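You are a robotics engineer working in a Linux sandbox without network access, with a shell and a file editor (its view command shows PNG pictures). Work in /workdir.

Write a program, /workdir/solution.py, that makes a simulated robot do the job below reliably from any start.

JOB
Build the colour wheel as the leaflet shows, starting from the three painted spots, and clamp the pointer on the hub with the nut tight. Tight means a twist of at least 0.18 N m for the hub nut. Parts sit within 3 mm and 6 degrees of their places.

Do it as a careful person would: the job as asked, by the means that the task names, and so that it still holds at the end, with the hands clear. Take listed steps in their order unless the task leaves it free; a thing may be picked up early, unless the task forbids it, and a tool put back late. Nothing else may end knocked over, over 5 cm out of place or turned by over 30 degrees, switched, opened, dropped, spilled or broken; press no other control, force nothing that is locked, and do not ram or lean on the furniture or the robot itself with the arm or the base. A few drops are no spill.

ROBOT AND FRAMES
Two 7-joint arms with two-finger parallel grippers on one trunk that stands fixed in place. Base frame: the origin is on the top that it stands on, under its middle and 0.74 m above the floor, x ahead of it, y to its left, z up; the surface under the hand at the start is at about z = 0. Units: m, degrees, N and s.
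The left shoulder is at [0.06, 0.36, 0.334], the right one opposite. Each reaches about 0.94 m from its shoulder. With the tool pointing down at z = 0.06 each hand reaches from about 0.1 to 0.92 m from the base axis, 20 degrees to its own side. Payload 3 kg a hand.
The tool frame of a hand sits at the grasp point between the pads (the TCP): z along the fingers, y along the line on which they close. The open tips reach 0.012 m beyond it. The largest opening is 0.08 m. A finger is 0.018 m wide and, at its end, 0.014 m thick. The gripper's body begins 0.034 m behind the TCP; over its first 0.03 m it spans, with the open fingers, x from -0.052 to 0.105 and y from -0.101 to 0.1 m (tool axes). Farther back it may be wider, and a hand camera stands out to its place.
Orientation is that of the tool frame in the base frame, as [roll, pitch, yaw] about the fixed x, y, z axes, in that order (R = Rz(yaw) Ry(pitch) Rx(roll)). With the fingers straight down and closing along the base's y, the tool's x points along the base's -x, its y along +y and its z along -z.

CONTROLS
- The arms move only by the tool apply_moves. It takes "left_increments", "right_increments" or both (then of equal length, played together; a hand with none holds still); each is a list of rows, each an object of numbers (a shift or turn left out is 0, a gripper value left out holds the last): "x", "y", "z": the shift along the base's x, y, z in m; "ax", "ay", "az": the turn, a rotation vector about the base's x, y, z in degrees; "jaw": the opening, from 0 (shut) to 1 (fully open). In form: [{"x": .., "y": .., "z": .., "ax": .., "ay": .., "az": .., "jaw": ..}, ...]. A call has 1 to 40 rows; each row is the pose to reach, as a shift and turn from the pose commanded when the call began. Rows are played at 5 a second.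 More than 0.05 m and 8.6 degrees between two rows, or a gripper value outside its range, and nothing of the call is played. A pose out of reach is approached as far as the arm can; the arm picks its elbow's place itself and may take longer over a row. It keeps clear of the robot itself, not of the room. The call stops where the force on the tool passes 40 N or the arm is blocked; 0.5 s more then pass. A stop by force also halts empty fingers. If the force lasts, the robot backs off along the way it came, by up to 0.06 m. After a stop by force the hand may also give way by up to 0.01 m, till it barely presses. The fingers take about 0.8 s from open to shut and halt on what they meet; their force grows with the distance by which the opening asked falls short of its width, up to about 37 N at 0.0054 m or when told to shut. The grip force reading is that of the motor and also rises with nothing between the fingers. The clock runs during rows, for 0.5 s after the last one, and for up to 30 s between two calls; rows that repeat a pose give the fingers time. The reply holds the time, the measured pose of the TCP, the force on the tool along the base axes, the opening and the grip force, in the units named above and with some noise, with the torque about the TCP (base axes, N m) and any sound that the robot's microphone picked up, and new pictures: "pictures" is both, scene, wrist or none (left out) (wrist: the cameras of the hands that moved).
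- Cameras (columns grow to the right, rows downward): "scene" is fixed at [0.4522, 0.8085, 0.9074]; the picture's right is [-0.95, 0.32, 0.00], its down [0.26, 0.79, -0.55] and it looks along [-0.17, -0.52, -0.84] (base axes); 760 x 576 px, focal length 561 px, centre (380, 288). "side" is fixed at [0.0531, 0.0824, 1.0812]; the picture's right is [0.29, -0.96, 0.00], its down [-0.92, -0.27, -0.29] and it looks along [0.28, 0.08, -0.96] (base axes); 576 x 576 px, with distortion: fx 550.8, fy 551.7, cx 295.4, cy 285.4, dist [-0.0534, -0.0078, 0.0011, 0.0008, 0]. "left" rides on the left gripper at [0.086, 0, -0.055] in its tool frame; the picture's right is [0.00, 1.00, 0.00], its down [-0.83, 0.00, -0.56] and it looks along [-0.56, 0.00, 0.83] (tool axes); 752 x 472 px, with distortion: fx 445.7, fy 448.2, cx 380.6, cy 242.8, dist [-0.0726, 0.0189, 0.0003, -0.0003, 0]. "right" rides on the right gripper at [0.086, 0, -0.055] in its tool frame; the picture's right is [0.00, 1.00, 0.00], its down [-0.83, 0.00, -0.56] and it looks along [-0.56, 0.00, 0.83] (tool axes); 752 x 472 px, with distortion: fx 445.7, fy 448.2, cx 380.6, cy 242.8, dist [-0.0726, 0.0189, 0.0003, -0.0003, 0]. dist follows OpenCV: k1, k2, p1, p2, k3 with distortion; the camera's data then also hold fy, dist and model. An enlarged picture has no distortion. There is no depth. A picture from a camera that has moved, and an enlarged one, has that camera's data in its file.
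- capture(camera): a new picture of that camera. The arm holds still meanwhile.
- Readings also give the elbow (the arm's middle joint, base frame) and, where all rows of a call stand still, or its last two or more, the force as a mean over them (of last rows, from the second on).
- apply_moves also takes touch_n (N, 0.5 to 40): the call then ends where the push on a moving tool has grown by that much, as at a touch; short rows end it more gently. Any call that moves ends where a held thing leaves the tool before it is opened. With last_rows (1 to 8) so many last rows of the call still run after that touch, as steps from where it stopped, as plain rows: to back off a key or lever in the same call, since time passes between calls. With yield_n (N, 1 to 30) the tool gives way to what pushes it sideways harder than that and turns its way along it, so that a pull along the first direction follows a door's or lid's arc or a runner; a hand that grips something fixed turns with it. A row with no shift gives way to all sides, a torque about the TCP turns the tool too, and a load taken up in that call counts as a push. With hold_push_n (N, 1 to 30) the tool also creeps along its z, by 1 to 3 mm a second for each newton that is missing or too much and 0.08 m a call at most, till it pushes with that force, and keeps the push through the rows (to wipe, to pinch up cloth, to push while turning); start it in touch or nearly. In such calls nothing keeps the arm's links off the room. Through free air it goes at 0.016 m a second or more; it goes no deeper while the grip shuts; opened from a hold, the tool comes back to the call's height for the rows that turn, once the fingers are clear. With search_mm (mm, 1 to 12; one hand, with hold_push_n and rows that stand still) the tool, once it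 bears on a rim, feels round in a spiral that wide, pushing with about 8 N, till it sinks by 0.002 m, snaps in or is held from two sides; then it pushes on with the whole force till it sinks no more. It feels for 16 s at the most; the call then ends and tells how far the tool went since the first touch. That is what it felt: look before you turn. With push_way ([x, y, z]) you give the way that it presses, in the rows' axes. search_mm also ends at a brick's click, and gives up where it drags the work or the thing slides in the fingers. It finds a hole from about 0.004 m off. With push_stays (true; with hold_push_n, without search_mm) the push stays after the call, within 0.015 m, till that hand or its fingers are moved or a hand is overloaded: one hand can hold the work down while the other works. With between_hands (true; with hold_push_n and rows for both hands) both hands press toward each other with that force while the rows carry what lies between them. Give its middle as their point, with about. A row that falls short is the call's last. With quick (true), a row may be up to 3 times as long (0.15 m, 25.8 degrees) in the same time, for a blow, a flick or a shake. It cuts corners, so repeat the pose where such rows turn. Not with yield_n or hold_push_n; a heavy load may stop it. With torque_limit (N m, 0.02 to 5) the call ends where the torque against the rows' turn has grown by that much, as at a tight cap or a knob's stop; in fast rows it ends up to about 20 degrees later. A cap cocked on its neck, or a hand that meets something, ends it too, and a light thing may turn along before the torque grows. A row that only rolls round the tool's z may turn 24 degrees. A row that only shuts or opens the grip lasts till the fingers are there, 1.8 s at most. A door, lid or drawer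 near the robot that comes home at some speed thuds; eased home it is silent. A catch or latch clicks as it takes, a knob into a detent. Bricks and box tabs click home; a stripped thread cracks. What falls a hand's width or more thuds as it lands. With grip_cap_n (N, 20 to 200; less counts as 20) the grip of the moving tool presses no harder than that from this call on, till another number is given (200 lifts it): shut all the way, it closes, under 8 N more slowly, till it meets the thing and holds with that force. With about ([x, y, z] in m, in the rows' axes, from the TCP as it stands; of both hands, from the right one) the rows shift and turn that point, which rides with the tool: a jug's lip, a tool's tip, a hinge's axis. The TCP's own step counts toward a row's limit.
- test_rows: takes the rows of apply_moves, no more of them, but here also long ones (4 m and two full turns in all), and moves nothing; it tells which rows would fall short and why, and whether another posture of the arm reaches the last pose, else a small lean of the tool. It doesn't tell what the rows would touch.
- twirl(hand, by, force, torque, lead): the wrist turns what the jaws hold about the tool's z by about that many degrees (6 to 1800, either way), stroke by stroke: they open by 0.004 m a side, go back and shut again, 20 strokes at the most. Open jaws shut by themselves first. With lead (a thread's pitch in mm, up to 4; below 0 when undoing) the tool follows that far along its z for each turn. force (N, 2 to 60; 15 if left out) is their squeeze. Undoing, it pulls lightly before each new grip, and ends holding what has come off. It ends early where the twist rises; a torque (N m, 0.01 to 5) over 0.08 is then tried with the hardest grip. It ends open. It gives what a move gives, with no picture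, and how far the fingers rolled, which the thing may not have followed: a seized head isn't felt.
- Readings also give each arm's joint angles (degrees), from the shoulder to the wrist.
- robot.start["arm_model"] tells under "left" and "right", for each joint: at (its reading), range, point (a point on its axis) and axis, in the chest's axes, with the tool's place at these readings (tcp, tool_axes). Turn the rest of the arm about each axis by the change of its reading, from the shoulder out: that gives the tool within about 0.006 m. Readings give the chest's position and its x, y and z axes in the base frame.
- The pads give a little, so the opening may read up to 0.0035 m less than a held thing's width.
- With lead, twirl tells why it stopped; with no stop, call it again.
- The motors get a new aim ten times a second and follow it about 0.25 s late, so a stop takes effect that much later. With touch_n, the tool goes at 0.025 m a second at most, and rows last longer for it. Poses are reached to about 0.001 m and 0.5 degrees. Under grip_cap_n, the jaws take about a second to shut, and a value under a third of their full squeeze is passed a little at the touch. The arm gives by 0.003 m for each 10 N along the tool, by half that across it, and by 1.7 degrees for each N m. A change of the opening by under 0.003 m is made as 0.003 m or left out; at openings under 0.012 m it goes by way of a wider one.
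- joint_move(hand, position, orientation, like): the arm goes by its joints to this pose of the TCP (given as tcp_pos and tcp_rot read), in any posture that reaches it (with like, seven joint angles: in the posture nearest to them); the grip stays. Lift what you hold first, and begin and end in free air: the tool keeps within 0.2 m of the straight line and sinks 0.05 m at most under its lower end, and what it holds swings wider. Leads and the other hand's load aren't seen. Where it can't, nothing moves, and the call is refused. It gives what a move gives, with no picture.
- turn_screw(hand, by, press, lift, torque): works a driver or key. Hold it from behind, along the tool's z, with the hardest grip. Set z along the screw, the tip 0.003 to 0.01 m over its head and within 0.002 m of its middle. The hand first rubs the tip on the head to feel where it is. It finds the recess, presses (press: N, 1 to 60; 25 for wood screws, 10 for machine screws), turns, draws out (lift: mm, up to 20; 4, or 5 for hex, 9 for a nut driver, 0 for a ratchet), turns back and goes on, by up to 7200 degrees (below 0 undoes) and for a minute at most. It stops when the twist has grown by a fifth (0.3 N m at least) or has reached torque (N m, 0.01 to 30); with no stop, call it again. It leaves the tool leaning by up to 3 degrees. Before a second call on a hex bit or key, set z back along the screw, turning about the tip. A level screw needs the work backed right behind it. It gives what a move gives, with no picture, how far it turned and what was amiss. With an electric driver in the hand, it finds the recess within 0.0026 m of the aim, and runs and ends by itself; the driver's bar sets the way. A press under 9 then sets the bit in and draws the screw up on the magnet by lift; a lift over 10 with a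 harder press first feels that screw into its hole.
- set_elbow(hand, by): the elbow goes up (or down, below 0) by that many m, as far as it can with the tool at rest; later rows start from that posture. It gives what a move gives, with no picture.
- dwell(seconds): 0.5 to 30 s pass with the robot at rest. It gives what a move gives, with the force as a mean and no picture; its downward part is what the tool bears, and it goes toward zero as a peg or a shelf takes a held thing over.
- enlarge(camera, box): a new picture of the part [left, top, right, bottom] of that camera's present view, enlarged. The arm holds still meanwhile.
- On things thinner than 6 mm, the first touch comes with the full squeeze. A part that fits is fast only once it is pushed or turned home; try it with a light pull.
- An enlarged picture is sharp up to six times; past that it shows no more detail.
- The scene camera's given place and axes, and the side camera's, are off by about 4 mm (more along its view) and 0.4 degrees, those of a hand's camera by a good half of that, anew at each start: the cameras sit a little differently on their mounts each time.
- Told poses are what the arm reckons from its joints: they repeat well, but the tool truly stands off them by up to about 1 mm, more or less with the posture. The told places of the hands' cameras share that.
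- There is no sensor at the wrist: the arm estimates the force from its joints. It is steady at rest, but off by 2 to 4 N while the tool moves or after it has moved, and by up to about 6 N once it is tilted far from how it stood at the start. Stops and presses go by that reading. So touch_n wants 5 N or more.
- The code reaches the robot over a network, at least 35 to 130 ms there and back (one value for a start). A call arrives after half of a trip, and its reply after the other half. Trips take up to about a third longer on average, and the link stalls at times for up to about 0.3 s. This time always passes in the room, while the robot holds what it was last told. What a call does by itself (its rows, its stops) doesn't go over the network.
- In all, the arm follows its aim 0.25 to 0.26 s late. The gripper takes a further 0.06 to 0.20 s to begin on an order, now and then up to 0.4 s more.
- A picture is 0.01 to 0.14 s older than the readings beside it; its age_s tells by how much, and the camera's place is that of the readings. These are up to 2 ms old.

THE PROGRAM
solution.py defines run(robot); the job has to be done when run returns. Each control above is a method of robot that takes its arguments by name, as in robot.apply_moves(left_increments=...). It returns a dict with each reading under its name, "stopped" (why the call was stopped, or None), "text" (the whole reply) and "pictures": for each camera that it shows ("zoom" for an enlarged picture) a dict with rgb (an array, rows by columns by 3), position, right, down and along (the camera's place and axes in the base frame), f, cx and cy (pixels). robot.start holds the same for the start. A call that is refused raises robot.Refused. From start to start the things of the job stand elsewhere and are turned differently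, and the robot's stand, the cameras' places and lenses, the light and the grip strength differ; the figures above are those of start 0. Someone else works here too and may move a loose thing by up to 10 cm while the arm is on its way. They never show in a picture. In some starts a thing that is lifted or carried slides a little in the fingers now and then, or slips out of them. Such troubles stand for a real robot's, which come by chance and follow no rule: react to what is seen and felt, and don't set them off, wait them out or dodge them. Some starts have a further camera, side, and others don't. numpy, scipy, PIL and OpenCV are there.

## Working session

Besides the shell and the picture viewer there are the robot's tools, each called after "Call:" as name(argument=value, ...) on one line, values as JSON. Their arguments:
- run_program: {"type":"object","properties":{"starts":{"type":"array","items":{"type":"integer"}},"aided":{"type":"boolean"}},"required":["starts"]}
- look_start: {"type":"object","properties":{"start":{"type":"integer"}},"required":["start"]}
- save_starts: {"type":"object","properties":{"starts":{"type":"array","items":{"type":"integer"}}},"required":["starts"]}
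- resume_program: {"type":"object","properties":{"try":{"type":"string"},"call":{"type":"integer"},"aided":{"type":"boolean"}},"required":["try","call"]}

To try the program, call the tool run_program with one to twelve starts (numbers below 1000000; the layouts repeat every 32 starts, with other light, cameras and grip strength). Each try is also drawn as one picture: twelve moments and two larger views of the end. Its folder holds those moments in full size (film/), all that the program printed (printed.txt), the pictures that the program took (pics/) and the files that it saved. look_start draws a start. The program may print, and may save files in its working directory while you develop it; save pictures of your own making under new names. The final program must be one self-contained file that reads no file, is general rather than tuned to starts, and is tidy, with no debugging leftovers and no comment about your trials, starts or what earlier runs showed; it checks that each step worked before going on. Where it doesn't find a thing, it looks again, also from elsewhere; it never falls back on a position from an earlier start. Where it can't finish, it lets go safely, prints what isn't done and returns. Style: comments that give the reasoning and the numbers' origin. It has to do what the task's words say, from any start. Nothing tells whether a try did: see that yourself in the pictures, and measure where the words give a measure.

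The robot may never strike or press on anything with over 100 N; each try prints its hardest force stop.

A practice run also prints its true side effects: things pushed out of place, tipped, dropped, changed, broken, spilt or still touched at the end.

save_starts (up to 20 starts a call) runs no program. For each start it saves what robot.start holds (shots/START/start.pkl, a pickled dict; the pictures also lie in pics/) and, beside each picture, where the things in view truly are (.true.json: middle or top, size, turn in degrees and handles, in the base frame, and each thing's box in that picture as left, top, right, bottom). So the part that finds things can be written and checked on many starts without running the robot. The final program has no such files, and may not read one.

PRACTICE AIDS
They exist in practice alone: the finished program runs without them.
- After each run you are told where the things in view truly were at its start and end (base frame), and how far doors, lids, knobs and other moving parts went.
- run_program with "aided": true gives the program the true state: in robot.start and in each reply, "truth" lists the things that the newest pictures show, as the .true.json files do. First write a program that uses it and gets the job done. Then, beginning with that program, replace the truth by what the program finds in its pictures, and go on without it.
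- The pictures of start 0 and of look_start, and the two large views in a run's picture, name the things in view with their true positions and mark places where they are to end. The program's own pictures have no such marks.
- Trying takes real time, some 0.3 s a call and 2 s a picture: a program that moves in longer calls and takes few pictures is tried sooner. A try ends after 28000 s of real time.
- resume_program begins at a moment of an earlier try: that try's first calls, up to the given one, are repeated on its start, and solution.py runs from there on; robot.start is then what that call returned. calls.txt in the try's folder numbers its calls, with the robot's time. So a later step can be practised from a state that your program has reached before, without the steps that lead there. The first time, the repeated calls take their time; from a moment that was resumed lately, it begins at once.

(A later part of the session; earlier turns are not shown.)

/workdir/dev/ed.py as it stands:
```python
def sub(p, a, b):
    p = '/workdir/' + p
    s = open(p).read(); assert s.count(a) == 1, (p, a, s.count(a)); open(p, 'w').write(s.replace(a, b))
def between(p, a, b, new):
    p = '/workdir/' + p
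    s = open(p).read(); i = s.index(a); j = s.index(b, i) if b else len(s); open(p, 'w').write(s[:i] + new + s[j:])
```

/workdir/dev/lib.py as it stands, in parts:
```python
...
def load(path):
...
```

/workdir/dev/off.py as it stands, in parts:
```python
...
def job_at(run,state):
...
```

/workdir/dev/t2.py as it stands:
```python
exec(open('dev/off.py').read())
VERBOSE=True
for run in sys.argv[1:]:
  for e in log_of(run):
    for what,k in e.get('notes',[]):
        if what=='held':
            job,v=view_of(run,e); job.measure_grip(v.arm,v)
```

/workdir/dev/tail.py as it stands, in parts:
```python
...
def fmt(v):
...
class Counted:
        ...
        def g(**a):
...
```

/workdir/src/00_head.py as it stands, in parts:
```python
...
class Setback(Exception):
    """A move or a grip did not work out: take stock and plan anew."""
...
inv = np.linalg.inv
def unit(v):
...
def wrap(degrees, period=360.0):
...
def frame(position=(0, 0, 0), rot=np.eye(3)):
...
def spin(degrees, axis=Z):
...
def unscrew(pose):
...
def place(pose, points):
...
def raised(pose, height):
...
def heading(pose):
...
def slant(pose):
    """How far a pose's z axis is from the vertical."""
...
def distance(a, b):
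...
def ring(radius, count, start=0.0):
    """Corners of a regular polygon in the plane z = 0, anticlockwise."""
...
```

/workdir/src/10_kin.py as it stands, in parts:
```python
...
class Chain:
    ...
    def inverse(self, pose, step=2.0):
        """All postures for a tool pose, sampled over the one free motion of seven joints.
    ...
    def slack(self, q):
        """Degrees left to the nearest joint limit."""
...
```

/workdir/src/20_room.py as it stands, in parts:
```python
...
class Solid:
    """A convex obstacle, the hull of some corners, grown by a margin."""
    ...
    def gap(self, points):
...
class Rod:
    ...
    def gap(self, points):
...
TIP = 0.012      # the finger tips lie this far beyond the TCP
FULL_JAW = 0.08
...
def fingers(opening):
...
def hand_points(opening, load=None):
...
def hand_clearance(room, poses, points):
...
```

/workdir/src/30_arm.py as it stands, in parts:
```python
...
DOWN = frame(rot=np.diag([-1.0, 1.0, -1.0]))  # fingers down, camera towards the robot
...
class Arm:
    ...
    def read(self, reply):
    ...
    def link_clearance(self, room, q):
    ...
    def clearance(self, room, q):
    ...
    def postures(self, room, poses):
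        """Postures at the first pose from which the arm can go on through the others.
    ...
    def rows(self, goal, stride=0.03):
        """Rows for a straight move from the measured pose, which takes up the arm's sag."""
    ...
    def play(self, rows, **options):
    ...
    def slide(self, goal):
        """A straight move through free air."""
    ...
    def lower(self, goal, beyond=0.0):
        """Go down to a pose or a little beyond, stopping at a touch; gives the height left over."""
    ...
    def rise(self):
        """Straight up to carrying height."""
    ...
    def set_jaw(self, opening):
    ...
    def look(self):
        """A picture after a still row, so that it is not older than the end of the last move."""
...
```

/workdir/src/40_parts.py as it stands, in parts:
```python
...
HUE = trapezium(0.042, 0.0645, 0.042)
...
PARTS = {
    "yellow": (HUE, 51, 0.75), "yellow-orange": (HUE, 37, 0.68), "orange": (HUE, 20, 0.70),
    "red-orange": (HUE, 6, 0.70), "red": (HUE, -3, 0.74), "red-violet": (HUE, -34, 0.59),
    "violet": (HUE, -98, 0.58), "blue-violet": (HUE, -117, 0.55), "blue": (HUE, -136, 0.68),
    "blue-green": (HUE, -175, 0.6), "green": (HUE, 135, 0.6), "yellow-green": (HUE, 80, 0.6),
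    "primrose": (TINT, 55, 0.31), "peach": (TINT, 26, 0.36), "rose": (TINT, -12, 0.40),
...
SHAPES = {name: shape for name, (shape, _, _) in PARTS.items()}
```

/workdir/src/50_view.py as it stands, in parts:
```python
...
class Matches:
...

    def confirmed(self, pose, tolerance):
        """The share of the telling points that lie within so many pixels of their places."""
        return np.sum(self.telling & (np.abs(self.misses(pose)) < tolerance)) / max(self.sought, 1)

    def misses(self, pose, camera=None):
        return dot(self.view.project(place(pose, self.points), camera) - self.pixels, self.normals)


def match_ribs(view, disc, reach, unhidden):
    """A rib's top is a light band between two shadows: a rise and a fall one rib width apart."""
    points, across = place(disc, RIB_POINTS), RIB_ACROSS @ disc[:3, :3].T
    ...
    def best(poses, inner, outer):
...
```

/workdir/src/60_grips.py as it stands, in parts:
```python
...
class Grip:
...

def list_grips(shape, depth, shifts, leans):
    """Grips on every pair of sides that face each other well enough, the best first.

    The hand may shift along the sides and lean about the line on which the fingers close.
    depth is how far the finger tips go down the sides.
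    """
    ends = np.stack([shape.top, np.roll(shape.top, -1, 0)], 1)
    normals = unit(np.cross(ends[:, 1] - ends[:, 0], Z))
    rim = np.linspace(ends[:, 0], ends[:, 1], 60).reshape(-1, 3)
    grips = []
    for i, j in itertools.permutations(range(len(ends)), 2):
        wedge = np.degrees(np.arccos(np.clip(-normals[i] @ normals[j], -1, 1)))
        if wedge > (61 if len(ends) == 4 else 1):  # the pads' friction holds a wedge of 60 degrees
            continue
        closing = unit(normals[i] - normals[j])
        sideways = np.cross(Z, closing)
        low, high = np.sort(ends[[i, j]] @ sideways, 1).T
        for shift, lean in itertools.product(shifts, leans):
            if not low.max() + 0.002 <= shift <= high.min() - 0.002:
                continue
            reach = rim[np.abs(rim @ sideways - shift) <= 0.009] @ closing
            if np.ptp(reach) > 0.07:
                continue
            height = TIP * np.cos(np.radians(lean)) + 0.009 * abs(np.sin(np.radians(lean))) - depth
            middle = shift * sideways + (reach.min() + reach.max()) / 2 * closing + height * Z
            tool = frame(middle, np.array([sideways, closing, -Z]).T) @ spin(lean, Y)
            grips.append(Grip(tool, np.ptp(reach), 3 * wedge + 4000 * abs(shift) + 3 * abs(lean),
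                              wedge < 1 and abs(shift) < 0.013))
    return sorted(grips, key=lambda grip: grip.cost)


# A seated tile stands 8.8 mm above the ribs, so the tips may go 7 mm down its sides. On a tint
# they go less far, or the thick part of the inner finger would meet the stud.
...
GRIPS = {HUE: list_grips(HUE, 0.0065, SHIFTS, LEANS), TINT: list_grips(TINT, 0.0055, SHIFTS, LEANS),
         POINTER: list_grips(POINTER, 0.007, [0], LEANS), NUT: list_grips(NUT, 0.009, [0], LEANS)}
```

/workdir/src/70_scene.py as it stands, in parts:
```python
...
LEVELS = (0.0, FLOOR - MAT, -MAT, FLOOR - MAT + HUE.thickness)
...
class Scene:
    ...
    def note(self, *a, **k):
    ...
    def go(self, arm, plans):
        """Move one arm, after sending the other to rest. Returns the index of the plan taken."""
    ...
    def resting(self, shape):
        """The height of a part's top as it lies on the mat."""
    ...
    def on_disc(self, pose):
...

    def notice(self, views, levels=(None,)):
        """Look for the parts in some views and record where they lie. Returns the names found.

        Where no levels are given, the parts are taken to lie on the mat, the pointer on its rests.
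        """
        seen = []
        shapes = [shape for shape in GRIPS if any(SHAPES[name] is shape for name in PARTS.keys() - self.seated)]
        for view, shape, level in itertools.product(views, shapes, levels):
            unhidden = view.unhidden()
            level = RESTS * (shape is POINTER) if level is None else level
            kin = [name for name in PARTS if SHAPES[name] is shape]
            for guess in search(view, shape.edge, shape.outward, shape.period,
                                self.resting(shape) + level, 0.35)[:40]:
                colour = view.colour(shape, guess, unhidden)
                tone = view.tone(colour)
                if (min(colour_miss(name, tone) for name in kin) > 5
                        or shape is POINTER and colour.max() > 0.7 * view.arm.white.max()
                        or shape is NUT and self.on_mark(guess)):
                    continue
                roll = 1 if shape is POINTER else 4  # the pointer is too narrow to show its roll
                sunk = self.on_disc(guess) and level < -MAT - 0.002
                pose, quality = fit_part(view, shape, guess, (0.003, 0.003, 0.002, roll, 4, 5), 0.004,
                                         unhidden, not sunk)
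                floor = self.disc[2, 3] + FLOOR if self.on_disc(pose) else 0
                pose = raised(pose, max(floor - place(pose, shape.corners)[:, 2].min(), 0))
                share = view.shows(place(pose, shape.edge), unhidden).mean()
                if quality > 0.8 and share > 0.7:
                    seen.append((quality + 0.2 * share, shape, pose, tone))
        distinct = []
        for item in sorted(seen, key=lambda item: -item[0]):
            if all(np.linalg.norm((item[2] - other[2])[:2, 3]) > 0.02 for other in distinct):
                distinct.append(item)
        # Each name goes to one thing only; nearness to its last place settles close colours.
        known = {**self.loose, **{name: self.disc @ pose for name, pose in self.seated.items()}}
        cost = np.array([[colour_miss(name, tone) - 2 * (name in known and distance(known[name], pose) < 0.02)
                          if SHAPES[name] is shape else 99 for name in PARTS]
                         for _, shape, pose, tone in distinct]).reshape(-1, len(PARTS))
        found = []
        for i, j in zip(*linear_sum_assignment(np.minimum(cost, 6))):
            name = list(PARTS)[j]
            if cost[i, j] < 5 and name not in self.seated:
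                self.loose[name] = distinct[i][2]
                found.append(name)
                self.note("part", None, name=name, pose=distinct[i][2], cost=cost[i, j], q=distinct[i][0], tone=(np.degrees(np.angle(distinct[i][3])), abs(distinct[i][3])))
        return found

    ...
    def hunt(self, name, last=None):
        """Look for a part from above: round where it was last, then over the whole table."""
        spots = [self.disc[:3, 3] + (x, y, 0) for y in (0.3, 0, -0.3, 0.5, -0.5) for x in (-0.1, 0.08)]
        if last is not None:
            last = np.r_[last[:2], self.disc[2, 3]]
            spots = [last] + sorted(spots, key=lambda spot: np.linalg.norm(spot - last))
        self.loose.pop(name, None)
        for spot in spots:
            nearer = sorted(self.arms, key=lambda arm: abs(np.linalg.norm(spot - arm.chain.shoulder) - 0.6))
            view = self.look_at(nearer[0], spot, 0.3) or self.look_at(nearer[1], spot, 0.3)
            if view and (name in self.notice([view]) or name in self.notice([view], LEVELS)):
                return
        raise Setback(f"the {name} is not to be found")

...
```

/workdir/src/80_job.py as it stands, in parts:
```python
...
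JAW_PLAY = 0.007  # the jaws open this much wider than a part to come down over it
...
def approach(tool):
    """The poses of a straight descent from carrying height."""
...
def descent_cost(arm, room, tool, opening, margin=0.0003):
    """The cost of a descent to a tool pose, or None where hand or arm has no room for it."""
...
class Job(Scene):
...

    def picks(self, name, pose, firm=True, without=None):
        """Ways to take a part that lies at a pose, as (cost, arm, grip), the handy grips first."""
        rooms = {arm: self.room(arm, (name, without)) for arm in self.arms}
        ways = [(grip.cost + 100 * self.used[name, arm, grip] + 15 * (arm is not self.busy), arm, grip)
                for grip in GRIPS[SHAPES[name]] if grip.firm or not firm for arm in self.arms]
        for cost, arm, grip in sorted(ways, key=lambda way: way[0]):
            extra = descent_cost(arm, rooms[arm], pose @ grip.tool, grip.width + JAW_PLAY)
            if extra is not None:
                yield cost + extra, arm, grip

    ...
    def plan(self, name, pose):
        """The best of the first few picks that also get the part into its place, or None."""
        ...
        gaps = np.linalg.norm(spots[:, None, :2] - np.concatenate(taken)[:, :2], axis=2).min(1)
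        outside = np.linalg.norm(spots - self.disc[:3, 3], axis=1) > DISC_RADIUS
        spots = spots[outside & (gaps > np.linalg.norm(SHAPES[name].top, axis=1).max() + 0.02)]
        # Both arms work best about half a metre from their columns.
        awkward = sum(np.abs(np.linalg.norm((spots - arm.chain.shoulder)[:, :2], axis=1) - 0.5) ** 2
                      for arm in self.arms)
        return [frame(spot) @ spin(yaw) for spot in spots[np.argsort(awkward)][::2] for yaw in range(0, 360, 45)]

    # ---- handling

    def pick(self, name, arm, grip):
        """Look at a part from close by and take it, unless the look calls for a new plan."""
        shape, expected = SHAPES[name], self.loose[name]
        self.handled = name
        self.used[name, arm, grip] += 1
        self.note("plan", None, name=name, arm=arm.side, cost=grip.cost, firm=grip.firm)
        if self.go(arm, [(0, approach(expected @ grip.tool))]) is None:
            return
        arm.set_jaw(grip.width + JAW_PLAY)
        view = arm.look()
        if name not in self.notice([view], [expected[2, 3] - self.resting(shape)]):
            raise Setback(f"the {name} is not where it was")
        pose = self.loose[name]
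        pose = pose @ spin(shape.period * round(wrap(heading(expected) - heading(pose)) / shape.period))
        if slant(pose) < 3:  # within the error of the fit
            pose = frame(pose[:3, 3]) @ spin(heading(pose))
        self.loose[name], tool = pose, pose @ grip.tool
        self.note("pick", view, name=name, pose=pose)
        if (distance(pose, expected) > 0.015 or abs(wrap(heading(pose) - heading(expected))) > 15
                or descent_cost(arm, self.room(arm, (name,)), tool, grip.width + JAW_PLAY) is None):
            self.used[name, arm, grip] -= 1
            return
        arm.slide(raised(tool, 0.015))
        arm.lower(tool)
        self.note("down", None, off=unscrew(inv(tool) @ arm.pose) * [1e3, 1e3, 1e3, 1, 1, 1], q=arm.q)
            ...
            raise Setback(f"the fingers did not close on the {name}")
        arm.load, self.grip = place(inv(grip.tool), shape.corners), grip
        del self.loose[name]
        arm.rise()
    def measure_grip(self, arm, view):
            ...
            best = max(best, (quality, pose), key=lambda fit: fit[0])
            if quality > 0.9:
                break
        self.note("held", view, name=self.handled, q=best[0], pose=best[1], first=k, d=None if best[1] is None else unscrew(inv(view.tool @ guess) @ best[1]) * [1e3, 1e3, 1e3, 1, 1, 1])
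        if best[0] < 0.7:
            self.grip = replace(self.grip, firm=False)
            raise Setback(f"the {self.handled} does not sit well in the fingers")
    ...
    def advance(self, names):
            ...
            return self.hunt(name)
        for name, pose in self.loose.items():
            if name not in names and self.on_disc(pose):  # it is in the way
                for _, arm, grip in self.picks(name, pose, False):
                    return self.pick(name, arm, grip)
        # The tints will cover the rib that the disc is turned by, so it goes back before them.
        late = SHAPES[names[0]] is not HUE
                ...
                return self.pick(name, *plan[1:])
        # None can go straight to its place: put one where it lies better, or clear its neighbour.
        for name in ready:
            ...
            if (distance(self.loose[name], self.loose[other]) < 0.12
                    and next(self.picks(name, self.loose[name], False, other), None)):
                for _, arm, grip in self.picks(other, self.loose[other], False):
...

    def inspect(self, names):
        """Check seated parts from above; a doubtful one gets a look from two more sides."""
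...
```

```bash
cd /workdir && python3 - <<'E'
import numpy as np
R=np.load('dev/q.npy')
for k in range(4): print(k,np.sort(R[(R[:,0]==k)&(R[:,1]==1),5])[-6:].round(1))
E
cat > dev/e1.py <<'E'
exec(open('dev/ed.py').read())
between('src/50_view.py','    def confirmed(self, pose, tolerance):','    def misses(self, pose','''    def confirmed(self, pose, tolerance):
        """The share of the model that was found within so many pixels of its place.

        Where a side's lower edge is lost in the shadow, its top edge makes up for two thirds.
        """
        good = np.abs(self.misses(pose)) < tolerance
        either = min(len(np.unique(self.points[good, :2], axis=0)), self.sought)
        return (np.sum(good & self.telling) + 2 * either) / (3 * max(self.sought, 1))

''')
sub('src/70_scene.py','if quality > 0.8 and share > 0.7:','if quality > 0.82 and share > 0.7:')
sub('src/70_scene.py','for name in kin) > 5','for name in kin) > 4')
sub('src/70_scene.py','linear_sum_assignment(np.minimum(cost, 6))','linear_sum_assignment(np.minimum(cost, 5))')
sub('src/70_scene.py','if cost[i, j] < 5 and','if cost[i, j] < 4 and')
sub('src/80_job.py','            if quality > 0.9:\n','            if quality > 0.96:\n')
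sub('src/80_job.py','        if best[0] < 0.7:\n','        if best[0] < 0.8:\n')
E
python3 dev/e1.py; python3 dev/t2.py 023_start10 025_start8 025_start3 025_start25| cut -c1-150
```

```text
0 [1.4 1.6 1.6 1.8 1.8 3.1]
1 [1.6 1.6 2.  2.2 2.5 2.6]
2 [0.6 0.6 0.6 0.7 0.7 0.9]
3 [0.2 0.2 0.5 0.7 0.7 0.8]
    held name=red q=1.00 pose=(302.0,109.8,80.3 h-119.7 s1.1) first=0 d=[-1.12 -0.09 0.49 1.08 0.06 0.19]
    held name=red q=1.00 pose=(301.7,107.4,40.4 h-120.5 s1.0) first=0 d=[0.52 0.10 -0.39 -0.98 -0.06 -0.28]
    held name=blue q=1.00 pose=(304.2,294.4,77.4 h120.1 s0.3) first=1 d=[0.36 -2.20 -0.55 0.09 -0.20 0.07]
    held name=blue q=1.00 pose=(301.3,294.3,41.4 h119.6 s0.7) first=0 d=[-0.04 -0.27 -0.29 -0.64 -0.14 -0.08]
    held name=yellow q=1.00 pose=(455.0,164.6,79.5 h-20.1 s0.3) first=0 d=[0.44 -0.19 -0.14 0.25 0.01 -0.03]
    held name=yellow q=1.00 pose=(454.2,164.2,40.3 h-20.3 s0.8) first=0 d=[0.23 0.11 -0.44 -0.79 -0.10 -0.28]
    held name=orange q=1.00 pose=(372.7,94.9,80.4 h-80.3 s1.3) first=0 d=[-0.10 0.11 0.77 -0.89 0.01 -0.21]
    held name=orange q=1.00 pose=(371.8,95.4,41.1 h-79.6 s0.6) first=0 d=[0.23 0.17 0.01 -0.41 0.04 0.15]
    held name=violet q=1.00 pose=(253.3,236.8,78.8 h160.1 s1.0) first=0 d=[-0.65 -0.57 -0.86 -1.04 -0.17 -0.32]
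    held name=violet q=0.97 pose=(252.9,236.0,42.6 h159.8 s0.9) first=0 d=[-0.27 -0.20 0.71 -0.25 -0.04 -0.22]
    held name=green q=1.00 pose=(435.5,269.7,78.8 h40.3 s1.6) first=0 d=[0.26 0.05 -0.65 1.49 -0.16 0.30]
    held name=green q=0.97 pose=(434.7,269.1,40.6 h40.5 s0.6) first=0 d=[0.08 0.32 -0.14 0.28 -0.06 0.33]
    held name=green q=1.00 pose=(438.2,266.4,79.2 h40.4 s7.7) first=5 d=[0.30 -4.50 -0.09 7.77 -0.82 0.55]
    held name=green q=1.00 pose=(434.4,269.5,41.3 h41.0 s1.1) first=0 d=[-0.36 0.77 0.23 0.42 0.13 0.55]
    held name=yellow-orange q=1.00 pose=(421.2,117.4,79.0 h-49.8 s0.5) first=0 d=[0.52 -0.57 -0.03 0.48 0.23 0.15]
    held name=yellow-orange q=1.00 pose=(422.9,119.0,41.0 h-50.1 s0.6) first=0 d=[-0.09 0.42 -0.37 -0.62 -0.09 -0.26]
    held name=red-orange q=1.00 pose=(317.7,99.4,79.7 h-109.3 s1.4) first=0 d=[-0.05 -0.17 0.13 1.20 0.02 0.26]
    held name=red-orange q=1.00 pose=(317.6,99.3,40.0 h-110.3 s1.3) first=0 d=[0.08 0.43 -0.61 -1.35 -0.06 -0.26]
    held name=red-violet q=1.00 pose=(248.4,181.3,80.0 h-169.5 s0.7) first=0 d=[-0.62 0.11 0.08 0.93 0.03 0.27]
    held name=red-violet q=0.97 pose=(248.7,180.6,40.8 h-169.8 s0.7) first=0 d=[-0.01 0.62 0.23 0.53 -0.00 0.16]
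    held name=blue-violet q=1.00 pose=(284.1,281.7,78.2 h129.5 s0.4) first=0 d=[-0.27 -0.27 0.29 -0.31 0.02 -0.42]
    held name=blue-violet q=1.00 pose=(284.2,282.7,40.6 h130.0 s0.2) first=0 d=[0.04 -0.08 0.21 -0.13 0.04 -0.16]
    held name=blue-green q=1.00 pose=(389.9,300.8,79.4 h70.4 s0.6) first=0 d=[0.17 -0.65 0.07 0.59 0.27 0.41]
    held name=blue-green q=0.97 pose=(389.5,300.8,40.3 h69.8 s0.4) first=6 d=[0.01 -0.13 -0.06 0.03 0.15 -0.18]
    held name=yellow-green q=1.00 pose=(456.6,217.9,78.7 h11.1 s0.2) first=0 d=[0.46 0.57 0.60 0.02 0.00 0.02]
    held name=yellow-green q=1.00 pose=(454.9,223.6,40.5 h10.7 s0.3) first=5 d=[0.22 5.29 0.32 -0.49 0.05 -0.08]
    held name=primrose q=1.00 pose=(393.5,182.5,78.5 h-19.1 s1.1) first=0 d=[0.63 -0.33 0.18 1.24 0.10 0.04]
    held name=primrose q=0.96 pose=(393.5,183.5,40.1 h-18.9 s0.9) first=0 d=[0.04 -0.26 -0.29 -1.32 -0.32 -0.21]
    held name=peach q=0.97 pose=(360.4,154.3,79.2 h-78.7 s1.5) first=1 d=[-0.09 0.72 0.40 1.26 -0.05 0.02]
    held name=peach q=1.00 pose=(360.5,154.0,40.1 h-79.2 s0.3) first=0 d=[0.27 0.26 0.26 0.13 0.01 0.04]
    held name=rose q=1.00 pose=(318.3,168.4,79.2 h-139.4 s1.3) first=0 d=[-0.39 0.37 0.42 1.18 0.09 -0.27]
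    held name=rose q=1.00 pose=(318.3,169.5,40.5 h-138.8 s0.6) first=0 d=[0.14 0.31 0.61 0.39 -0.05 0.17]
    held name=lilac q=1.00 pose=(309.5,213.4,78.4 h161.0 s0.6) first=0 d=[-0.11 -0.14 -0.38 0.63 0.18 0.00]
    held name=lilac q=1.00 pose=(309.5,213.0,40.1 h161.3 s0.2) first=0 d=[-0.38 0.21 -0.03 -0.11 0.19 0.04]
    held name=sky q=1.00 pose=(344.0,242.5,76.7 h100.9 s0.0) first=0 d=[-0.05 -1.08 -0.33 0.08 -0.12 0.10]
    held name=sky q=1.00 pose=(342.9,243.0,40.0 h101.4 s0.1) first=0 d=[-0.14 -0.12 -0.35 -0.08 -0.03 -0.05]
    held name=mint q=1.00 pose=(386.2,227.8,79.4 h41.3 s1.5) first=0 d=[0.21 -0.62 0.95 1.45 0.14 0.04]
    held name=mint q=1.00 pose=(385.0,227.7,40.4 h41.3 s0.4) first=0 d=[0.30 -0.11 0.20 0.09 -0.05 0.24]
    held name=pointer q=1.00 pose=(348.5,197.1,79.6 h-18.9 s0.3) first=0 d=[-0.35 -0.02 -0.15 -0.03 0.14 0.27]
    held name=pointer q=1.00 pose=(349.4,198.0,70.4 h-19.4 s0.3) first=0 d=[-0.04 0.20 0.02 -0.06 -0.08 0.07]
    held name=pointer q=0.98 pose=(349.7,198.8,78.7 h160.8 s0.2) first=0 d=[-0.03 -1.06 0.12 -0.01 0.11 0.15]
    held name=pointer q=0.98 pose=(348.4,198.5,70.4 h160.5 s0.4) first=0 d=[0.13 0.12 0.33 0.01 -0.15 0.03]
    held name=red q=1.00 pose=(324.9,300.5,79.6 h60.0 s1.2) first=0 d=[-0.30 0.46 0.37 -1.15 0.02 -0.38]
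    held name=red q=1.00 pose=(324.4,300.4,40.5 h60.5 s1.8) first=0 d=[-0.07 -0.06 -0.73 1.73 -0.18 0.33]
    held name=blue q=1.00 pose=(325.8,114.0,75.6 h-60.0 s2.0) first=1 d=[1.18 -1.64 -1.45 2.43 0.07 -0.03]
    held name=blue q=1.00 pose=(326.1,114.1,40.7 h-59.6 s0.9) first=0 d=[-0.06 -0.14 -0.46 0.70 0.05 -0.01]
    held name=red q=1.00 pose=(299.0,96.7,79.3 h-120.2 s1.1) first=0 d=[0.69 -0.10 -0.37 1.16 -0.05 0.31]
    held name=red q=1.00 pose=(298.2,96.4,40.0 h-120.3 s1.3) first=0 d=[0.16 -0.33 -0.56 -1.73 -0.29 -0.10]
    held name=blue q=1.00 pose=(299.4,280.1,80.2 h119.6 s1.6) first=0 d=[-1.80 1.50 1.04 -1.30 -0.01 -0.01]
    held name=blue q=1.00 pose=(299.9,282.5,41.6 h119.4 s0.3) first=0 d=[0.33 -0.23 0.08 -0.32 -0.03 -0.15]
    held name=red q=1.00 pose=(303.5,106.6,79.3 h-120.2 s0.0) first=0 d=[-0.17 1.74 -0.03 -0.03 -0.14 -0.03]
    held name=red q=1.00 pose=(302.5,106.8,41.1 h-120.2 s0.1) first=0 d=[-0.30 0.09 -0.11 0.11 -0.05 0.05]
    held name=blue q=0.99 pose=(304.0,291.6,78.3 h119.1 s1.3) first=0 d=[-0.84 0.06 0.50 -0.97 0.21 -0.41]
    held name=blue q=0.99 pose=(302.4,291.7,42.2 h119.4 s0.6) first=1 d=[-0.37 -1.53 1.01 -0.56 0.01 -0.22]
```

```bash
cd /workdir && cat > dev/e1.py <<'E'
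exec(open('dev/ed.py').read())
between('src/60_grips.py','def list_grips(','# A seated tile stands','''def list_grips(shape, depth, shifts, leans):
    """Grips on every pair of sides that face each other well enough, the best first.

    The hand may shift along the sides and lean about the line on which the fingers close.
    depth is how far the finger tips go down the sides for a firm grip.
    """
    ends = np.stack([shape.top, np.roll(shape.top, -1, 0)], 1)
    normals = unit(np.cross(ends[:, 1] - ends[:, 0], Z))
    rim = np.linspace(ends[:, 0], ends[:, 1], 60).reshape(-1, 3)
    grips = []
    for i, j in itertools.permutations(range(len(ends)), 2):
        wedge = np.degrees(np.arccos(np.clip(-normals[i] @ normals[j], -1, 1)))
        if wedge > (31 if shape is HUE else 1):  # the pads' friction holds a hue by its slanted sides
            continue
        closing = unit(normals[i] - normals[j])
        sideways = np.cross(Z, closing)
        low, high = np.sort(ends[[i, j]] @ sideways, 1).T
        for shift, lean in itertools.product(shifts, leans):
            # On a wedge only one edge of each pad bears, and it must be well on the side.
            if (min(shift - low.max(), high.min() - shift) < (0.002 if wedge < 1 else 0.014)
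                    or wedge > 1 and abs(lean) > 10):
                continue
            firm = wedge < 1 and abs(shift) < 0.013
            reach = rim[np.abs(rim @ sideways - shift) <= 0.009] @ closing
            height = tip_height(lean) - (depth if firm else shape.thickness - 0.003)
            middle = shift * sideways + (reach.min() + reach.max()) / 2 * closing + height * Z
            tool = frame(middle, np.array([sideways, closing, -Z]).T) @ spin(lean, Y)
            grips.append(Grip(tool, np.ptp(reach), 3 * wedge + 4000 * abs(shift) + 3 * abs(lean), firm))
    return sorted(grips, key=lambda grip: grip.cost)


''')
sub('src/60_grips.py','def list_grips(','''def tip_height(lean):
    """How high the TCP is above the lowest corner of the finger tips when the hand leans."""
    return TIP * np.cos(np.radians(lean)) + 0.009 * abs(np.sin(np.radians(lean)))


def list_grips(''')
sub('src/70_scene.py','def notice(self, views, levels=(None,)):','def notice(self, views, levels=(None,), names=PARTS):')
sub('src/70_scene.py','for name in PARTS.keys() - self.seated)]','for name in set(names) - set(self.seated))]')
sub('src/70_scene.py','name in self.notice([view], LEVELS))','name in self.notice([view], LEVELS, [name]))')
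sub('src/80_job.py','''    def picks(self, name, pose, firm=True, without=None):''','''    def picks(self, name, pose, firm=True, without=()):''')
sub('src/80_job.py','self.room(arm, (name, without)) for','self.room(arm, (name, *without)) for')
sub('src/80_job.py','self.loose[name], False, other), None)','self.loose[name], False, [other]), None)')
sub('src/80_job.py','''    # ---- handling
''','''    def drags(self, name):
        """Shifts that bring a part to where a good grip fits, each with the parts in its way."""
        pose, corners = self.loose[name], SHAPES[name].corners
        room, found = self.room(self.arms[0], self.loose), []
        for shift in np.concatenate([ring(length, 16) for length in (0.025, 0.045, 0.065, 0.085)]):
            gaps = clearance(room, place(pose, SHAPES[name].edge) + np.linspace(0, shift, 6)[:, None])
            if gaps[-1] < 0.004 or gaps.min() < min(gaps[0] - 0.001, 0.004):
                continue
            way = next(self.picks(name, frame(shift) @ pose, without=self.loose), None)
            if way and way[2].cost < 35:
                lane = Solid(np.r_[place(pose, corners) + shift / 5, place(pose, corners) + shift], 0.003)
                found.append((shift, [other for other, at in self.loose.items() if other != name
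                                      and lane.gap(place(at, SHAPES[other].edge)).min() < 0]))
        return sorted(found, key=lambda drag: len(drag[1]))

    def presses(self, name, shift):
        """Ways to drag a part by its top, as (arm, poses of the shut hand), the upright ones first."""
        rooms = {arm: self.room(arm, (name,)) for arm in self.arms}
        for lean, ahead in itertools.product((0, -10, -20, -30), (0.004, 0.012)):
            point = self.loose[name][:3, 3] + ahead * unit(shift) + tip_height(lean) * Z
            ways = []
            for arm, yaw in itertools.product(self.arms, range(0, 360, 10)):
                tool = frame(point) @ spin(yaw) @ DOWN @ spin(lean, Y)
                costs = [descent_cost(arm, rooms[arm], frame(s) @ tool, 0, 0.002) for s in (0 * shift, shift)]
                if None not in costs:
                    ways.append((sum(costs), arm, approach(tool) + [frame(shift) @ tool]))
            yield from (way[1:] for way in sorted(ways, key=lambda way: way[0])[:3])

    # ---- handling

    def glance(self, name, arm):
        """Look at a part from close by; tells whether it lies about where it was thought to."""
        shape, expected = SHAPES[name], self.loose[name]
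        view = arm.look()
        if name not in self.notice([view], [expected[2, 3] - self.resting(shape)]):
            raise Setback(f"the {name} is not where it was")
        pose = self.loose[name]
        pose = pose @ spin(shape.period * round(wrap(heading(expected) - heading(pose)) / shape.period))
        if slant(pose) < 3:  # within the error of the fit
            pose = frame(pose[:3, 3]) @ spin(heading(pose))
        self.loose[name] = pose
        self.note("pick", view, name=name, pose=pose)
        return distance(pose, expected) < 0.012 and abs(wrap(heading(pose) - heading(expected))) < 15

    def drag(self, name, shift):
        """Draw a part out of a tight corner under the finger tips. False if no hand gets there."""
        self.handled = name
        for arm, poses in self.presses(name, shift):
            if self.go(arm, [(0, poses)]) is not None:
                break
        else:
            return False
        self.note("drag", None, name=name, arm=arm.side, shift=shift * 1e3, tool=poses[1])
        arm.set_jaw(FULL_JAW)
        if self.glance(name, arm):
            arm.set_jaw(0)
            arm.slide(raised(poses[1], 0.012))
            arm.lower(poses[1])
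            arm.play(arm.rows(frame(shift) @ arm.pose, 0.004), hold_push_n=10, push_way=[0, 0, -1])
            self.note("dragged", None, off=unscrew(inv(poses[2]) @ arm.pose) * [1e3, 1e3, 1e3, 1, 1, 1], force=arm.force)
            self.loose[name] = frame(shift) @ self.loose[name]
            arm.rise()
            arm.set_jaw(FULL_JAW)
            self.glance(name, arm)
        return True
''')
between('src/80_job.py','    def pick(self, name, arm, grip):','        arm.slide(raised(tool, 0.015))','''    def pick(self, name, arm, grip):
        """Look at a part from close by and take it, unless the look calls for a new plan."""
        self.handled = name
        self.used[name, arm, grip] += 1
        self.note("plan", None, name=name, arm=arm.side, cost=grip.cost, firm=grip.firm)
        if self.go(arm, [(0, approach(self.loose[name] @ grip.tool))]) is None:
            return
        arm.set_jaw(grip.width + JAW_PLAY)
        unmoved, tool = self.glance(name, arm), self.loose[name] @ grip.tool
        if not unmoved or descent_cost(arm, self.room(arm, (name,)), tool, grip.width + JAW_PLAY) is None:
            self.used[name, arm, grip] -= 1
            return
''')
sub('src/80_job.py','arm.load, self.grip = place(inv(grip.tool), shape.corners), grip','arm.load, self.grip = place(inv(grip.tool), SHAPES[name].corners), grip')
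between('src/80_job.py','        # None can go straight','    def inspect(','''        self.make_way(ready)

    def lift(self, name):
        """Take a part with any grip that fits, to put it down elsewhere. False if none does."""
        way = next(self.picks(name, self.loose[name], False), None)
        if way:
            self.pick(name, *way[1:])
        return way is not None

    def make_way(self, names):
        """None of these parts can go straight to its place: shift one, or a neighbour of it."""
        if any(self.lift(name) for name in names):
            return
        for name, other in itertools.product(names, self.loose):
            if (distance(self.loose[name], self.loose[other]) < 0.12
                    and next(self.picks(name, self.loose[name], False, [other]), None) and self.lift(other)):
                return
        for name in names:
            for shift, others in self.drags(name):
                if self.lift(others[0]) if others else self.drag(name, shift):
                    return
        self.handled = names[0]
        raise Setback(f"no hand gets at the {names[0]}")

''')
sub('src/80_job.py','''        for name, pose in self.loose.items():
            if name not in names and self.on_disc(pose):  # it is in the way
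                for _, arm, grip in self.picks(name, pose, False):
                    return self.pick(name, arm, grip)
''','''        if strays := [name for name, pose in self.loose.items() if self.on_disc(pose) and name not in names]:
            return self.make_way(strays)
''')
E
python3 dev/e1.py && cat > dev/t1.py <<'E'
exec(open('dev/off.py').read())
print({k:len(v) for k,v in enumerate(GRIPS.values())})
for run in sys.argv[1:]:
    sts=pickle.load(open(f'runs/{run}/states.pkl','rb'))
    k=next(k for k,s in sorted(sts.items()) if len(s['seated'])==2 and s['arms'][0]['load'] is None)
    job=job_at(run,k); t=time.time()
    print(run,k,fmt(job.loose['yellow']),[(round(c),a.side,round(g.cost)) for c,a,g in itertools.islice(job.picks('yellow',job.loose['yellow'],False),3)])
    d=job.drags('yellow'); print(round(time.time()-t,1),[(fmt(s[:2]*1e3),o) for s,o in d[:6]])
    for s,o in d[:2]:
        t=time.time(); p=next(job.presses('yellow',s),None); print('  ',p and (p[0].side,fmt(p[1][1])),round(time.time()-t,1))
E
python3 dev/t1.py 025_start3 025_start8 025_start23 025_start25
```

```text
{0: 88, 1: 50, 2: 10, 3: 60}
025_start3 103 (181.9,398.2,16.9 h-172.5 s7.8) []
2.5 []
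025_start8 99 (196.5,399.0,18.0 h171.0 s0.8) []
1.8 [('[0.00 65]', []), ('[60 25]', ['mint']), ('[46 46]', ['mint']), ('[25 60]', ['yellow-orange']), ('[85 0.00]', ['mint']), ('[79 33]', ['mint'])]
   ('left', '(196.5,411.0,32.4 h-10.0 s20.0)') 1.4
   None 1.6
025_start23 116 (181.4,379.2,17.3 h89.2 s1.2) []
1.3 [('[32 32]', []), ('[42 -17]', []), ('[25 60]', []), ('[45 0.00]', ['mint']), ('[42 17]', ['mint']), ('[65 0.00]', ['mint'])]
   None 1.8
   None 2.0
025_start25 74 (181.7,378.2,17.9 h-90.3 s6.1) []
1.4 [('[65 0.00]', []), ('[60 25]', []), ('[85 0.00]', []), ('[79 33]', []), ('[60 60]', ['red-orange']), ('[33 79]', ['red-orange'])]
   None 2.2
   None 2.2
```

```bash
cd /workdir && cat > dev/t5.py <<'E'
exec(open('dev/off.py').read())
run,k='025_start23',116
job=job_at(run,k); p=job.loose['yellow']; base=np.array([0.06,0.36,0]); out=unit((p[:3,3]-base)*(1,1,0)); az=np.degrees(np.arctan2(out[1],out[0]))
print(az,[a.rest.round() for a in job.arms],job.arms[0].chain.low,job.arms[0].chain.high)
for lean in (-20,-30,-35,-40):
  for arm in job.arms:
    room=job.room(arm,('yellow',))
    for dy in (-10,0,10):
        tool=frame(p[:3,3]+0.012*out+tip_height(lean)*Z)@spin(az+180+dy)@DOWN@spin(lean,Y)
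        gaps=[round(hand_clearance([t],[tool],hand_points(0))[0]*1e3,1) for t in room]
        q=arm.chain.inverse(tool); q=q[(arm.chain.slack(q)>4)]
        lc=arm.link_clearance(room,q) if len(q) else np.zeros(1)
        print(lean,arm.side,dy,[(i,g) for i,g in enumerate(gaps) if g<5],len(q),lc.max().round(3),[(round(c),fmt(q)) for c,q in arm.postures(room,approach(tool))][:2])
E
python3 dev/t5.py | sed 's/np.float64//g'
```

```text
8.984440555715944 [array([-70., -34.,   0., 150.,   0.,  64.,   0.]), array([-70., -34.,   0., 150.,   0.,  64.,  -0.])] [-164.  -99. -164.    6. -164.  -33. -209.] [164.  99. 164. 174. 164. 179. 119.]
-20 left -10 [(6, (-7.2))] 83 0.024 [(130, '[-35 17 36 160 160 -29 20]'), (148, '[37 20 -49 160 -159 -29 -34]')]
-20 left 0 [(6, (-4.4))] 77 0.024 [(136, '[-45 18 42 160 160 -29 26]'), (140, '[27 18 -42 160 -160 -29 -26]')]
-20 left 10 [(6, (-7.2))] 77 0.024 [(133, '[17 17 -36 160 -160 -29 -20]'), (144, '[-55 20 49 160 159 -29 34]')]
-20 right -10 [(7, (-7.2))] 37 -0.008 []
-20 right 0 [(7, (-4.4))] 31 -0.019 []
-20 right 10 [(7, (-7.2))] 26 -0.03 []
-30 left -10 [(6, (3.7))] 0 0.0 []
-30 left 0 [(23, (4.6))] 0 0.0 []
-30 left 10 [(6, (3.7)), (23, (3.9))] 0 0.0 []
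-30 right -10 [(7, (3.7))] 34 0.013 []
-30 right 0 [(23, (4.6))] 22 -0.001 []
-30 right 10 [(7, (3.7)), (23, (3.9))] 0 0.0 []
-35 left -10 [] 6 0.007 []
-35 left 0 [(23, (3.5))] 6 0.007 []
-35 left 10 [(23, (1.2))] 4 0.004 []
-35 right -10 [] 31 0.024 [(74, '[44 81 60 54 -28 74 -98]')]
-35 right 0 [(23, (3.5))] 0 0.0 []
-35 right 10 [(23, (1.2))] 0 0.0 []
-40 left -10 [(15, (-3.5))] 24 0.028 []
-40 left 0 [(15, (-3.5)), (23, (2.8))] 24 0.028 []
-40 left 10 [(15, (-3.5)), (23, (2.9))] 22 0.025 []
-40 right -10 [(15, (-3.5))] 26 0.03 [(38, '[56 71 30 51 9.35 75 -112]')]
-40 right 0 [(15, (-3.5)), (23, (2.8))] 0 0.0 []
-40 right 10 [(15, (-3.5)), (23, (2.9))] 0 0.0 []
```

```bash
cd /workdir && cat > dev/e1.py <<'E'
exec(open('dev/ed.py').read())
between('src/80_job.py','    def drags(self, name):','    # ---- handling','''    def drags(self, name):
        """Shifts that bring a part to where a good grip fits, each with the parts in its way."""
        shape, lying = SHAPES[name], self.loose[name]
        pose = frame((*lying[:2, 3], self.resting(shape))) @ spin(heading(lying))
        room, corners, found = self.room(self.arms[0], self.loose), place(pose, shape.corners), []
        for shift in np.concatenate([ring(length, 16) for length in (0.025, 0.045, 0.065, 0.085)]):
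            gaps = clearance(room, place(pose, shape.edge) + np.linspace(0, shift, 6)[:, None])
            if gaps[-1] < 0.004 or gaps.min() < min(gaps[0] - 0.001, 0.004):
                continue
            way = next(self.picks(name, frame(shift) @ pose, without=self.loose), None)
            if way and way[2].cost < 35:
                lane = Solid(np.r_[corners + shift / 5, corners + shift], 0.003)
                found.append((shift, [other for other, at in self.loose.items() if other != name
                                      and lane.gap(place(at, SHAPES[other].edge)).min() < 0]))
        return sorted(found, key=lambda drag: len(drag[1]))

    def presses(self, name, shift):
        """Ways to set the shut fingers on a part for a drag, as (arm, tool pose), the upright first.

        They bear on its leading end, so that it trails behind them and keeps its heading.
        """
        shape, pose = SHAPES[name], self.loose[name]
        rim = place(pose, shape.edge - 0.004 * shape.outward)[::2] - pose[:3, 3]
        rim = rim[unit(rim) @ unit(shift) > 0.85]
        for lean, share, arm in itertools.product((0, 10, 20, 25, 30, 35), (0.5, 1), self.arms):
            room = self.room(arm, (name,))
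            tip = DOWN @ spin(-lean, Y) @ frame((-0.009 * (lean > 0), 0, -TIP))
            tools = np.array([frame(pose[:3, 3] + share * spot) @ spin(yaw) @ tip
                              for spot in rim for yaw in range(0, 360, 10)]).reshape(-1, 4, 4)
            gaps = np.minimum(*(hand_clearance(room, at, hand_points(0)) for at in (tools, frame(shift) @ tools)))
            for i in np.argsort(-gaps)[:min(np.sum(gaps > 0), 12)]:
                if arm.postures(room, [*approach(frame(shift) @ tools[i]), tools[i]]):
                    yield arm, tools[i]
                    break

''')
between('src/80_job.py','    def drag(self, name, shift):','    def pick(self, name','''    def drag(self, name, shift):
        """Draw a part out of a tight corner under the finger tips. False if no hand gets there."""
        self.handled = name
        for arm, start in self.presses(name, shift):
            end = frame(shift) @ start
            if self.go(arm, [(0, [*approach(end), start])]) is not None:
                break
        else:
            return False
        self.note("drag", None, name=name, arm=arm.side, shift=shift * 1e3, tool=start)
        arm.set_jaw(FULL_JAW)
        if self.glance(name, arm):
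            arm.set_jaw(0)
            arm.slide(raised(start, 0.012))
            arm.lower(start)
            arm.play(arm.rows(frame(shift) @ arm.pose, 0.004), hold_push_n=10, push_way=[0, 0, -1])
            self.note("dragged", None, off=unscrew(inv(end) @ arm.pose) * [1e3, 1e3, 1e3, 1, 1, 1], force=arm.force)
            self.loose[name] = frame(shift) @ self.loose[name]
            arm.rise()
            arm.set_jaw(FULL_JAW)
            self.glance(name, arm)
        return True

''')
E
python3 dev/e1.py && python3 dev/t1.py 025_start3 025_start8 025_start23 025_start25
cat > dev/t5.py <<'E'
exec(open('dev/off.py').read())
job=job_at('025_start23',116); job.loose={}
for side,azs in ((1,(0,25,55)),(-1,(30,60))):
  for r in (0.115,0.123,0.135):
    row=[]
    for az in azs:
      for rel in (0,45,90,135,180):
        job.loose={'yellow':frame((0.06,0.36*side,0.0175))@spin(az)@frame(r*X)@spin(rel)}
        if next(job.picks('yellow',job.loose['yellow'],False),None): row.append('pick'); continue
        s=0.06*spin(az)[:3,0]
        p=next(job.presses('yellow',s),None)
        row.append('--' if p is None else p[0].side[0]+'%d'%round(slant(p[1])))
      row.append('|')
    print(side,r,*row,flush=True)
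E
time python3 dev/t5.py
```

```text
{0: 88, 1: 50, 2: 10, 3: 60}
025_start3 103 (181.9,398.2,16.9 h-172.5 s7.8) []
2.5 [('[85 0.00]', ['mint']), ('[79 33]', ['mint']), ('[60 60]', ['blue-violet'])]
   ('right', '[-0.28 -0.94 0.20 0.39]') 1.3
   None 2.2
025_start8 99 (196.5,399.0,18.0 h171.0 s0.8) []
1.8 [('[60 25]', ['mint']), ('[46 46]', ['mint']), ('[25 60]', ['yellow-orange']), ('[0.00 65]', ['yellow-orange']), ('[85 0.00]', ['mint']), ('[79 33]', ['mint'])]
   ('left', '[0.75 -0.64 -0.13 0.41]') 0.5
   ('left', '[0.34 -0.94 0.00 0.41]') 0.2
025_start23 116 (181.4,379.2,17.3 h89.2 s1.2) []
1.2 [('[32 32]', []), ('[42 -17]', []), ('[25 60]', []), ('[45 0.00]', ['mint']), ('[42 17]', ['mint']), ('[65 0.00]', ['mint'])]
   None 2.9
   ('right', '[-0.00 -1.00 0.00 0.38]') 1.2
025_start25 74 (181.7,378.2,17.9 h-90.3 s6.1) []
1.0 [('[45 0.00]', []), ('[42 17]', []), ('[32 32]', []), ('[32 -32]', []), ('[42 -17]', []), ('[65 0.00]', [])]
   ('right', '[-0.00 -1.00 0.00 0.37]') 0.8
   ('right', '[-0.16 -0.98 0.07 0.38]') 1.1
1 0.115 r30 r20 r25 r25 r30 | -- -- -- -- -- | -- -- -- -- -- |
1 0.123 r25 r20 r20 r20 r25 | -- l35 l35 -- -- | -- l35 l35 -- -- |
1 0.135 r20 l0 l0 l10 r20 | l35 l0 l0 l10 l35 | l35 l0 l0 l10 l35 |
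-1 0.115 l30 l20 l20 l25 l30 | l30 l20 l20 l25 l30 |
-1 0.123 l25 l20 pick l20 l25 | l25 l20 pick l20 l25 |
-1 0.135 l20 r0 pick l10 l20 | l20 r0 pick l10 l20 |
real	1m2.136s
user	1m8.668s
sys	0m0.652s
```

```bash
cd /workdir && cat > dev/e1.py <<'E'
exec(open('dev/ed.py').read())
between('src/80_job.py','    def presses(self, name, shift):','    # ---- handling','''    def presses(self, name, shift):
        """Tool poses that set one tip of the open hand on a part, as (arm, pose), the roomiest first.

        A tip gets 3 cm nearer to an obstacle than the TCP does. It bears on the leading end of
        the part, which then trails behind it and keeps its heading.
        """
        shape, pose = SHAPES[name], self.loose[name]
        rim = place(pose, shape.edge)[::2] - pose[:3, 3]
        rim = rim[unit(rim) @ unit(shift) > 0.85]
        tips = [DOWN @ frame(-finger[finger[:, 2] == TIP].mean(0)) for finger in fingers(FULL_JAW)]
        for share, arm in itertools.product((0.5, 0.8, 1), self.arms):
            room = self.room(arm, (name,))
            tools = np.array([frame(pose[:3, 3] + share * spot) @ spin(yaw) @ tip
                              for spot in rim for yaw in range(0, 360, 8) for tip in tips]).reshape(-1, 4, 4)
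            gaps = np.min([hand_clearance(room, frame(k * shift - 0.003 * Z) @ tools, hand_points(FULL_JAW))
                           for k in (0, 0.5, 1)], 0)
            for i in np.argsort(-gaps)[:min(np.sum(gaps > 0.001), 12)]:
                if arm.postures(room, [*approach(frame(shift) @ tools[i]), tools[i]]):
                    yield arm, tools[i]
                    break

''')
between('src/80_job.py','    def drag(self, name, shift):','    def pick(self, name','''    def drag(self, name, shift):
        """Draw a part out of a tight corner under a finger tip. False if no hand gets there."""
        self.handled = name
        for arm, start in self.presses(name, shift):
            end = frame(shift) @ start
            if self.go(arm, [(0, [*approach(end), start])]) is not None:
                break
        else:
            return False
        self.note("drag", None, name=name, arm=arm.side, shift=shift * 1e3, tool=start)
        arm.set_jaw(FULL_JAW)
        if self.glance(name, arm):
            arm.slide(raised(start, 0.012))
            arm.lower(start)
            arm.play(arm.rows(frame(shift) @ arm.pose, 0.004), hold_push_n=10)
            self.note("dragged", None, off=unscrew(inv(end) @ arm.pose) * [1e3, 1e3, 1e3, 1, 1, 1], force=arm.force)
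            self.loose[name] = frame(shift) @ self.loose[name]
            arm.rise()
            self.glance(name, arm)
        return True

''')
sub('src/60_grips.py','''def tip_height(lean):
    """How high the TCP is above the lowest corner of the finger tips when the hand leans."""
    return TIP * np.cos(np.radians(lean)) + 0.009 * abs(np.sin(np.radians(lean)))


''','')
sub('src/60_grips.py','''            height = tip_height(lean) - (depth if firm else shape.thickness - 0.003)
''','''            height = TIP * np.cos(np.radians(lean)) + 0.009 * abs(np.sin(np.radians(lean)))
            height -= depth if firm else shape.thickness - 0.003
''')
E
python3 dev/e1.py && sed -i 's/fmt(p\[1\]\[1\])/fmt(p[1])/' dev/t1.py && python3 dev/t1.py 025_start3 025_start8 025_start23 025_start25; time python3 dev/t5.py
```

```text
{0: 88, 1: 50, 2: 10, 3: 60}
025_start3 103 (181.9,398.2,16.9 h-172.5 s7.8) []
2.5 [('[85 0.00]', ['mint']), ('[79 33]', ['mint']), ('[60 60]', ['blue-violet'])]
   None 1.4
   ('left', '(224.5,374.1,30.7 h36.0 s0.0)') 0.6
025_start8 99 (196.5,399.0,18.0 h171.0 s0.8) []
1.9 [('[60 25]', ['mint']), ('[46 46]', ['mint']), ('[25 60]', ['yellow-orange']), ('[0.00 65]', ['yellow-orange']), ('[85 0.00]', ['mint']), ('[79 33]', ['mint'])]
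   None 1.5
   ('left', '(244.4,450.6,29.5 h148.0 s0.0)') 1.2
025_start23 116 (181.4,379.2,17.3 h89.2 s1.2) []
1.2 [('[32 32]', []), ('[42 -17]', []), ('[25 60]', []), ('[45 0.00]', ['mint']), ('[42 17]', ['mint']), ('[65 0.00]', ['mint'])]
   None 1.8
   None 1.3
025_start25 74 (181.7,378.2,17.9 h-90.3 s6.1) []
1.0 [('[45 0.00]', []), ('[42 17]', []), ('[32 32]', []), ('[32 -32]', []), ('[42 -17]', []), ('[65 0.00]', [])]
   ('left', '(228.9,404.4,33.2 h-20.0 s0.0)') 1.5
   ('left', '(224.2,422.4,32.5 h-20.0 s0.0)') 1.3
1 0.115 -- l0 l0 l0 -- | -- l0 l0 l0 -- | -- l0 l0 l0 -- |
1 0.123 l0 l0 l0 l0 l0 | l0 l0 l0 l0 l0 | l0 l0 l0 l0 l0 |
1 0.135 l0 l0 l0 l0 l0 | l0 l0 l0 l0 l0 | l0 l0 l0 l0 l0 |
-1 0.115 -- r0 r0 r0 -- | -- r0 l0 r0 -- |
-1 0.123 r0 r0 pick r0 r0 | r0 l0 pick l0 r0 |
-1 0.135 r0 r0 pick r0 r0 | r0 l0 pick l0 r0 |
real	0m47.583s
user	0m54.929s
sys	0m1.049s
```

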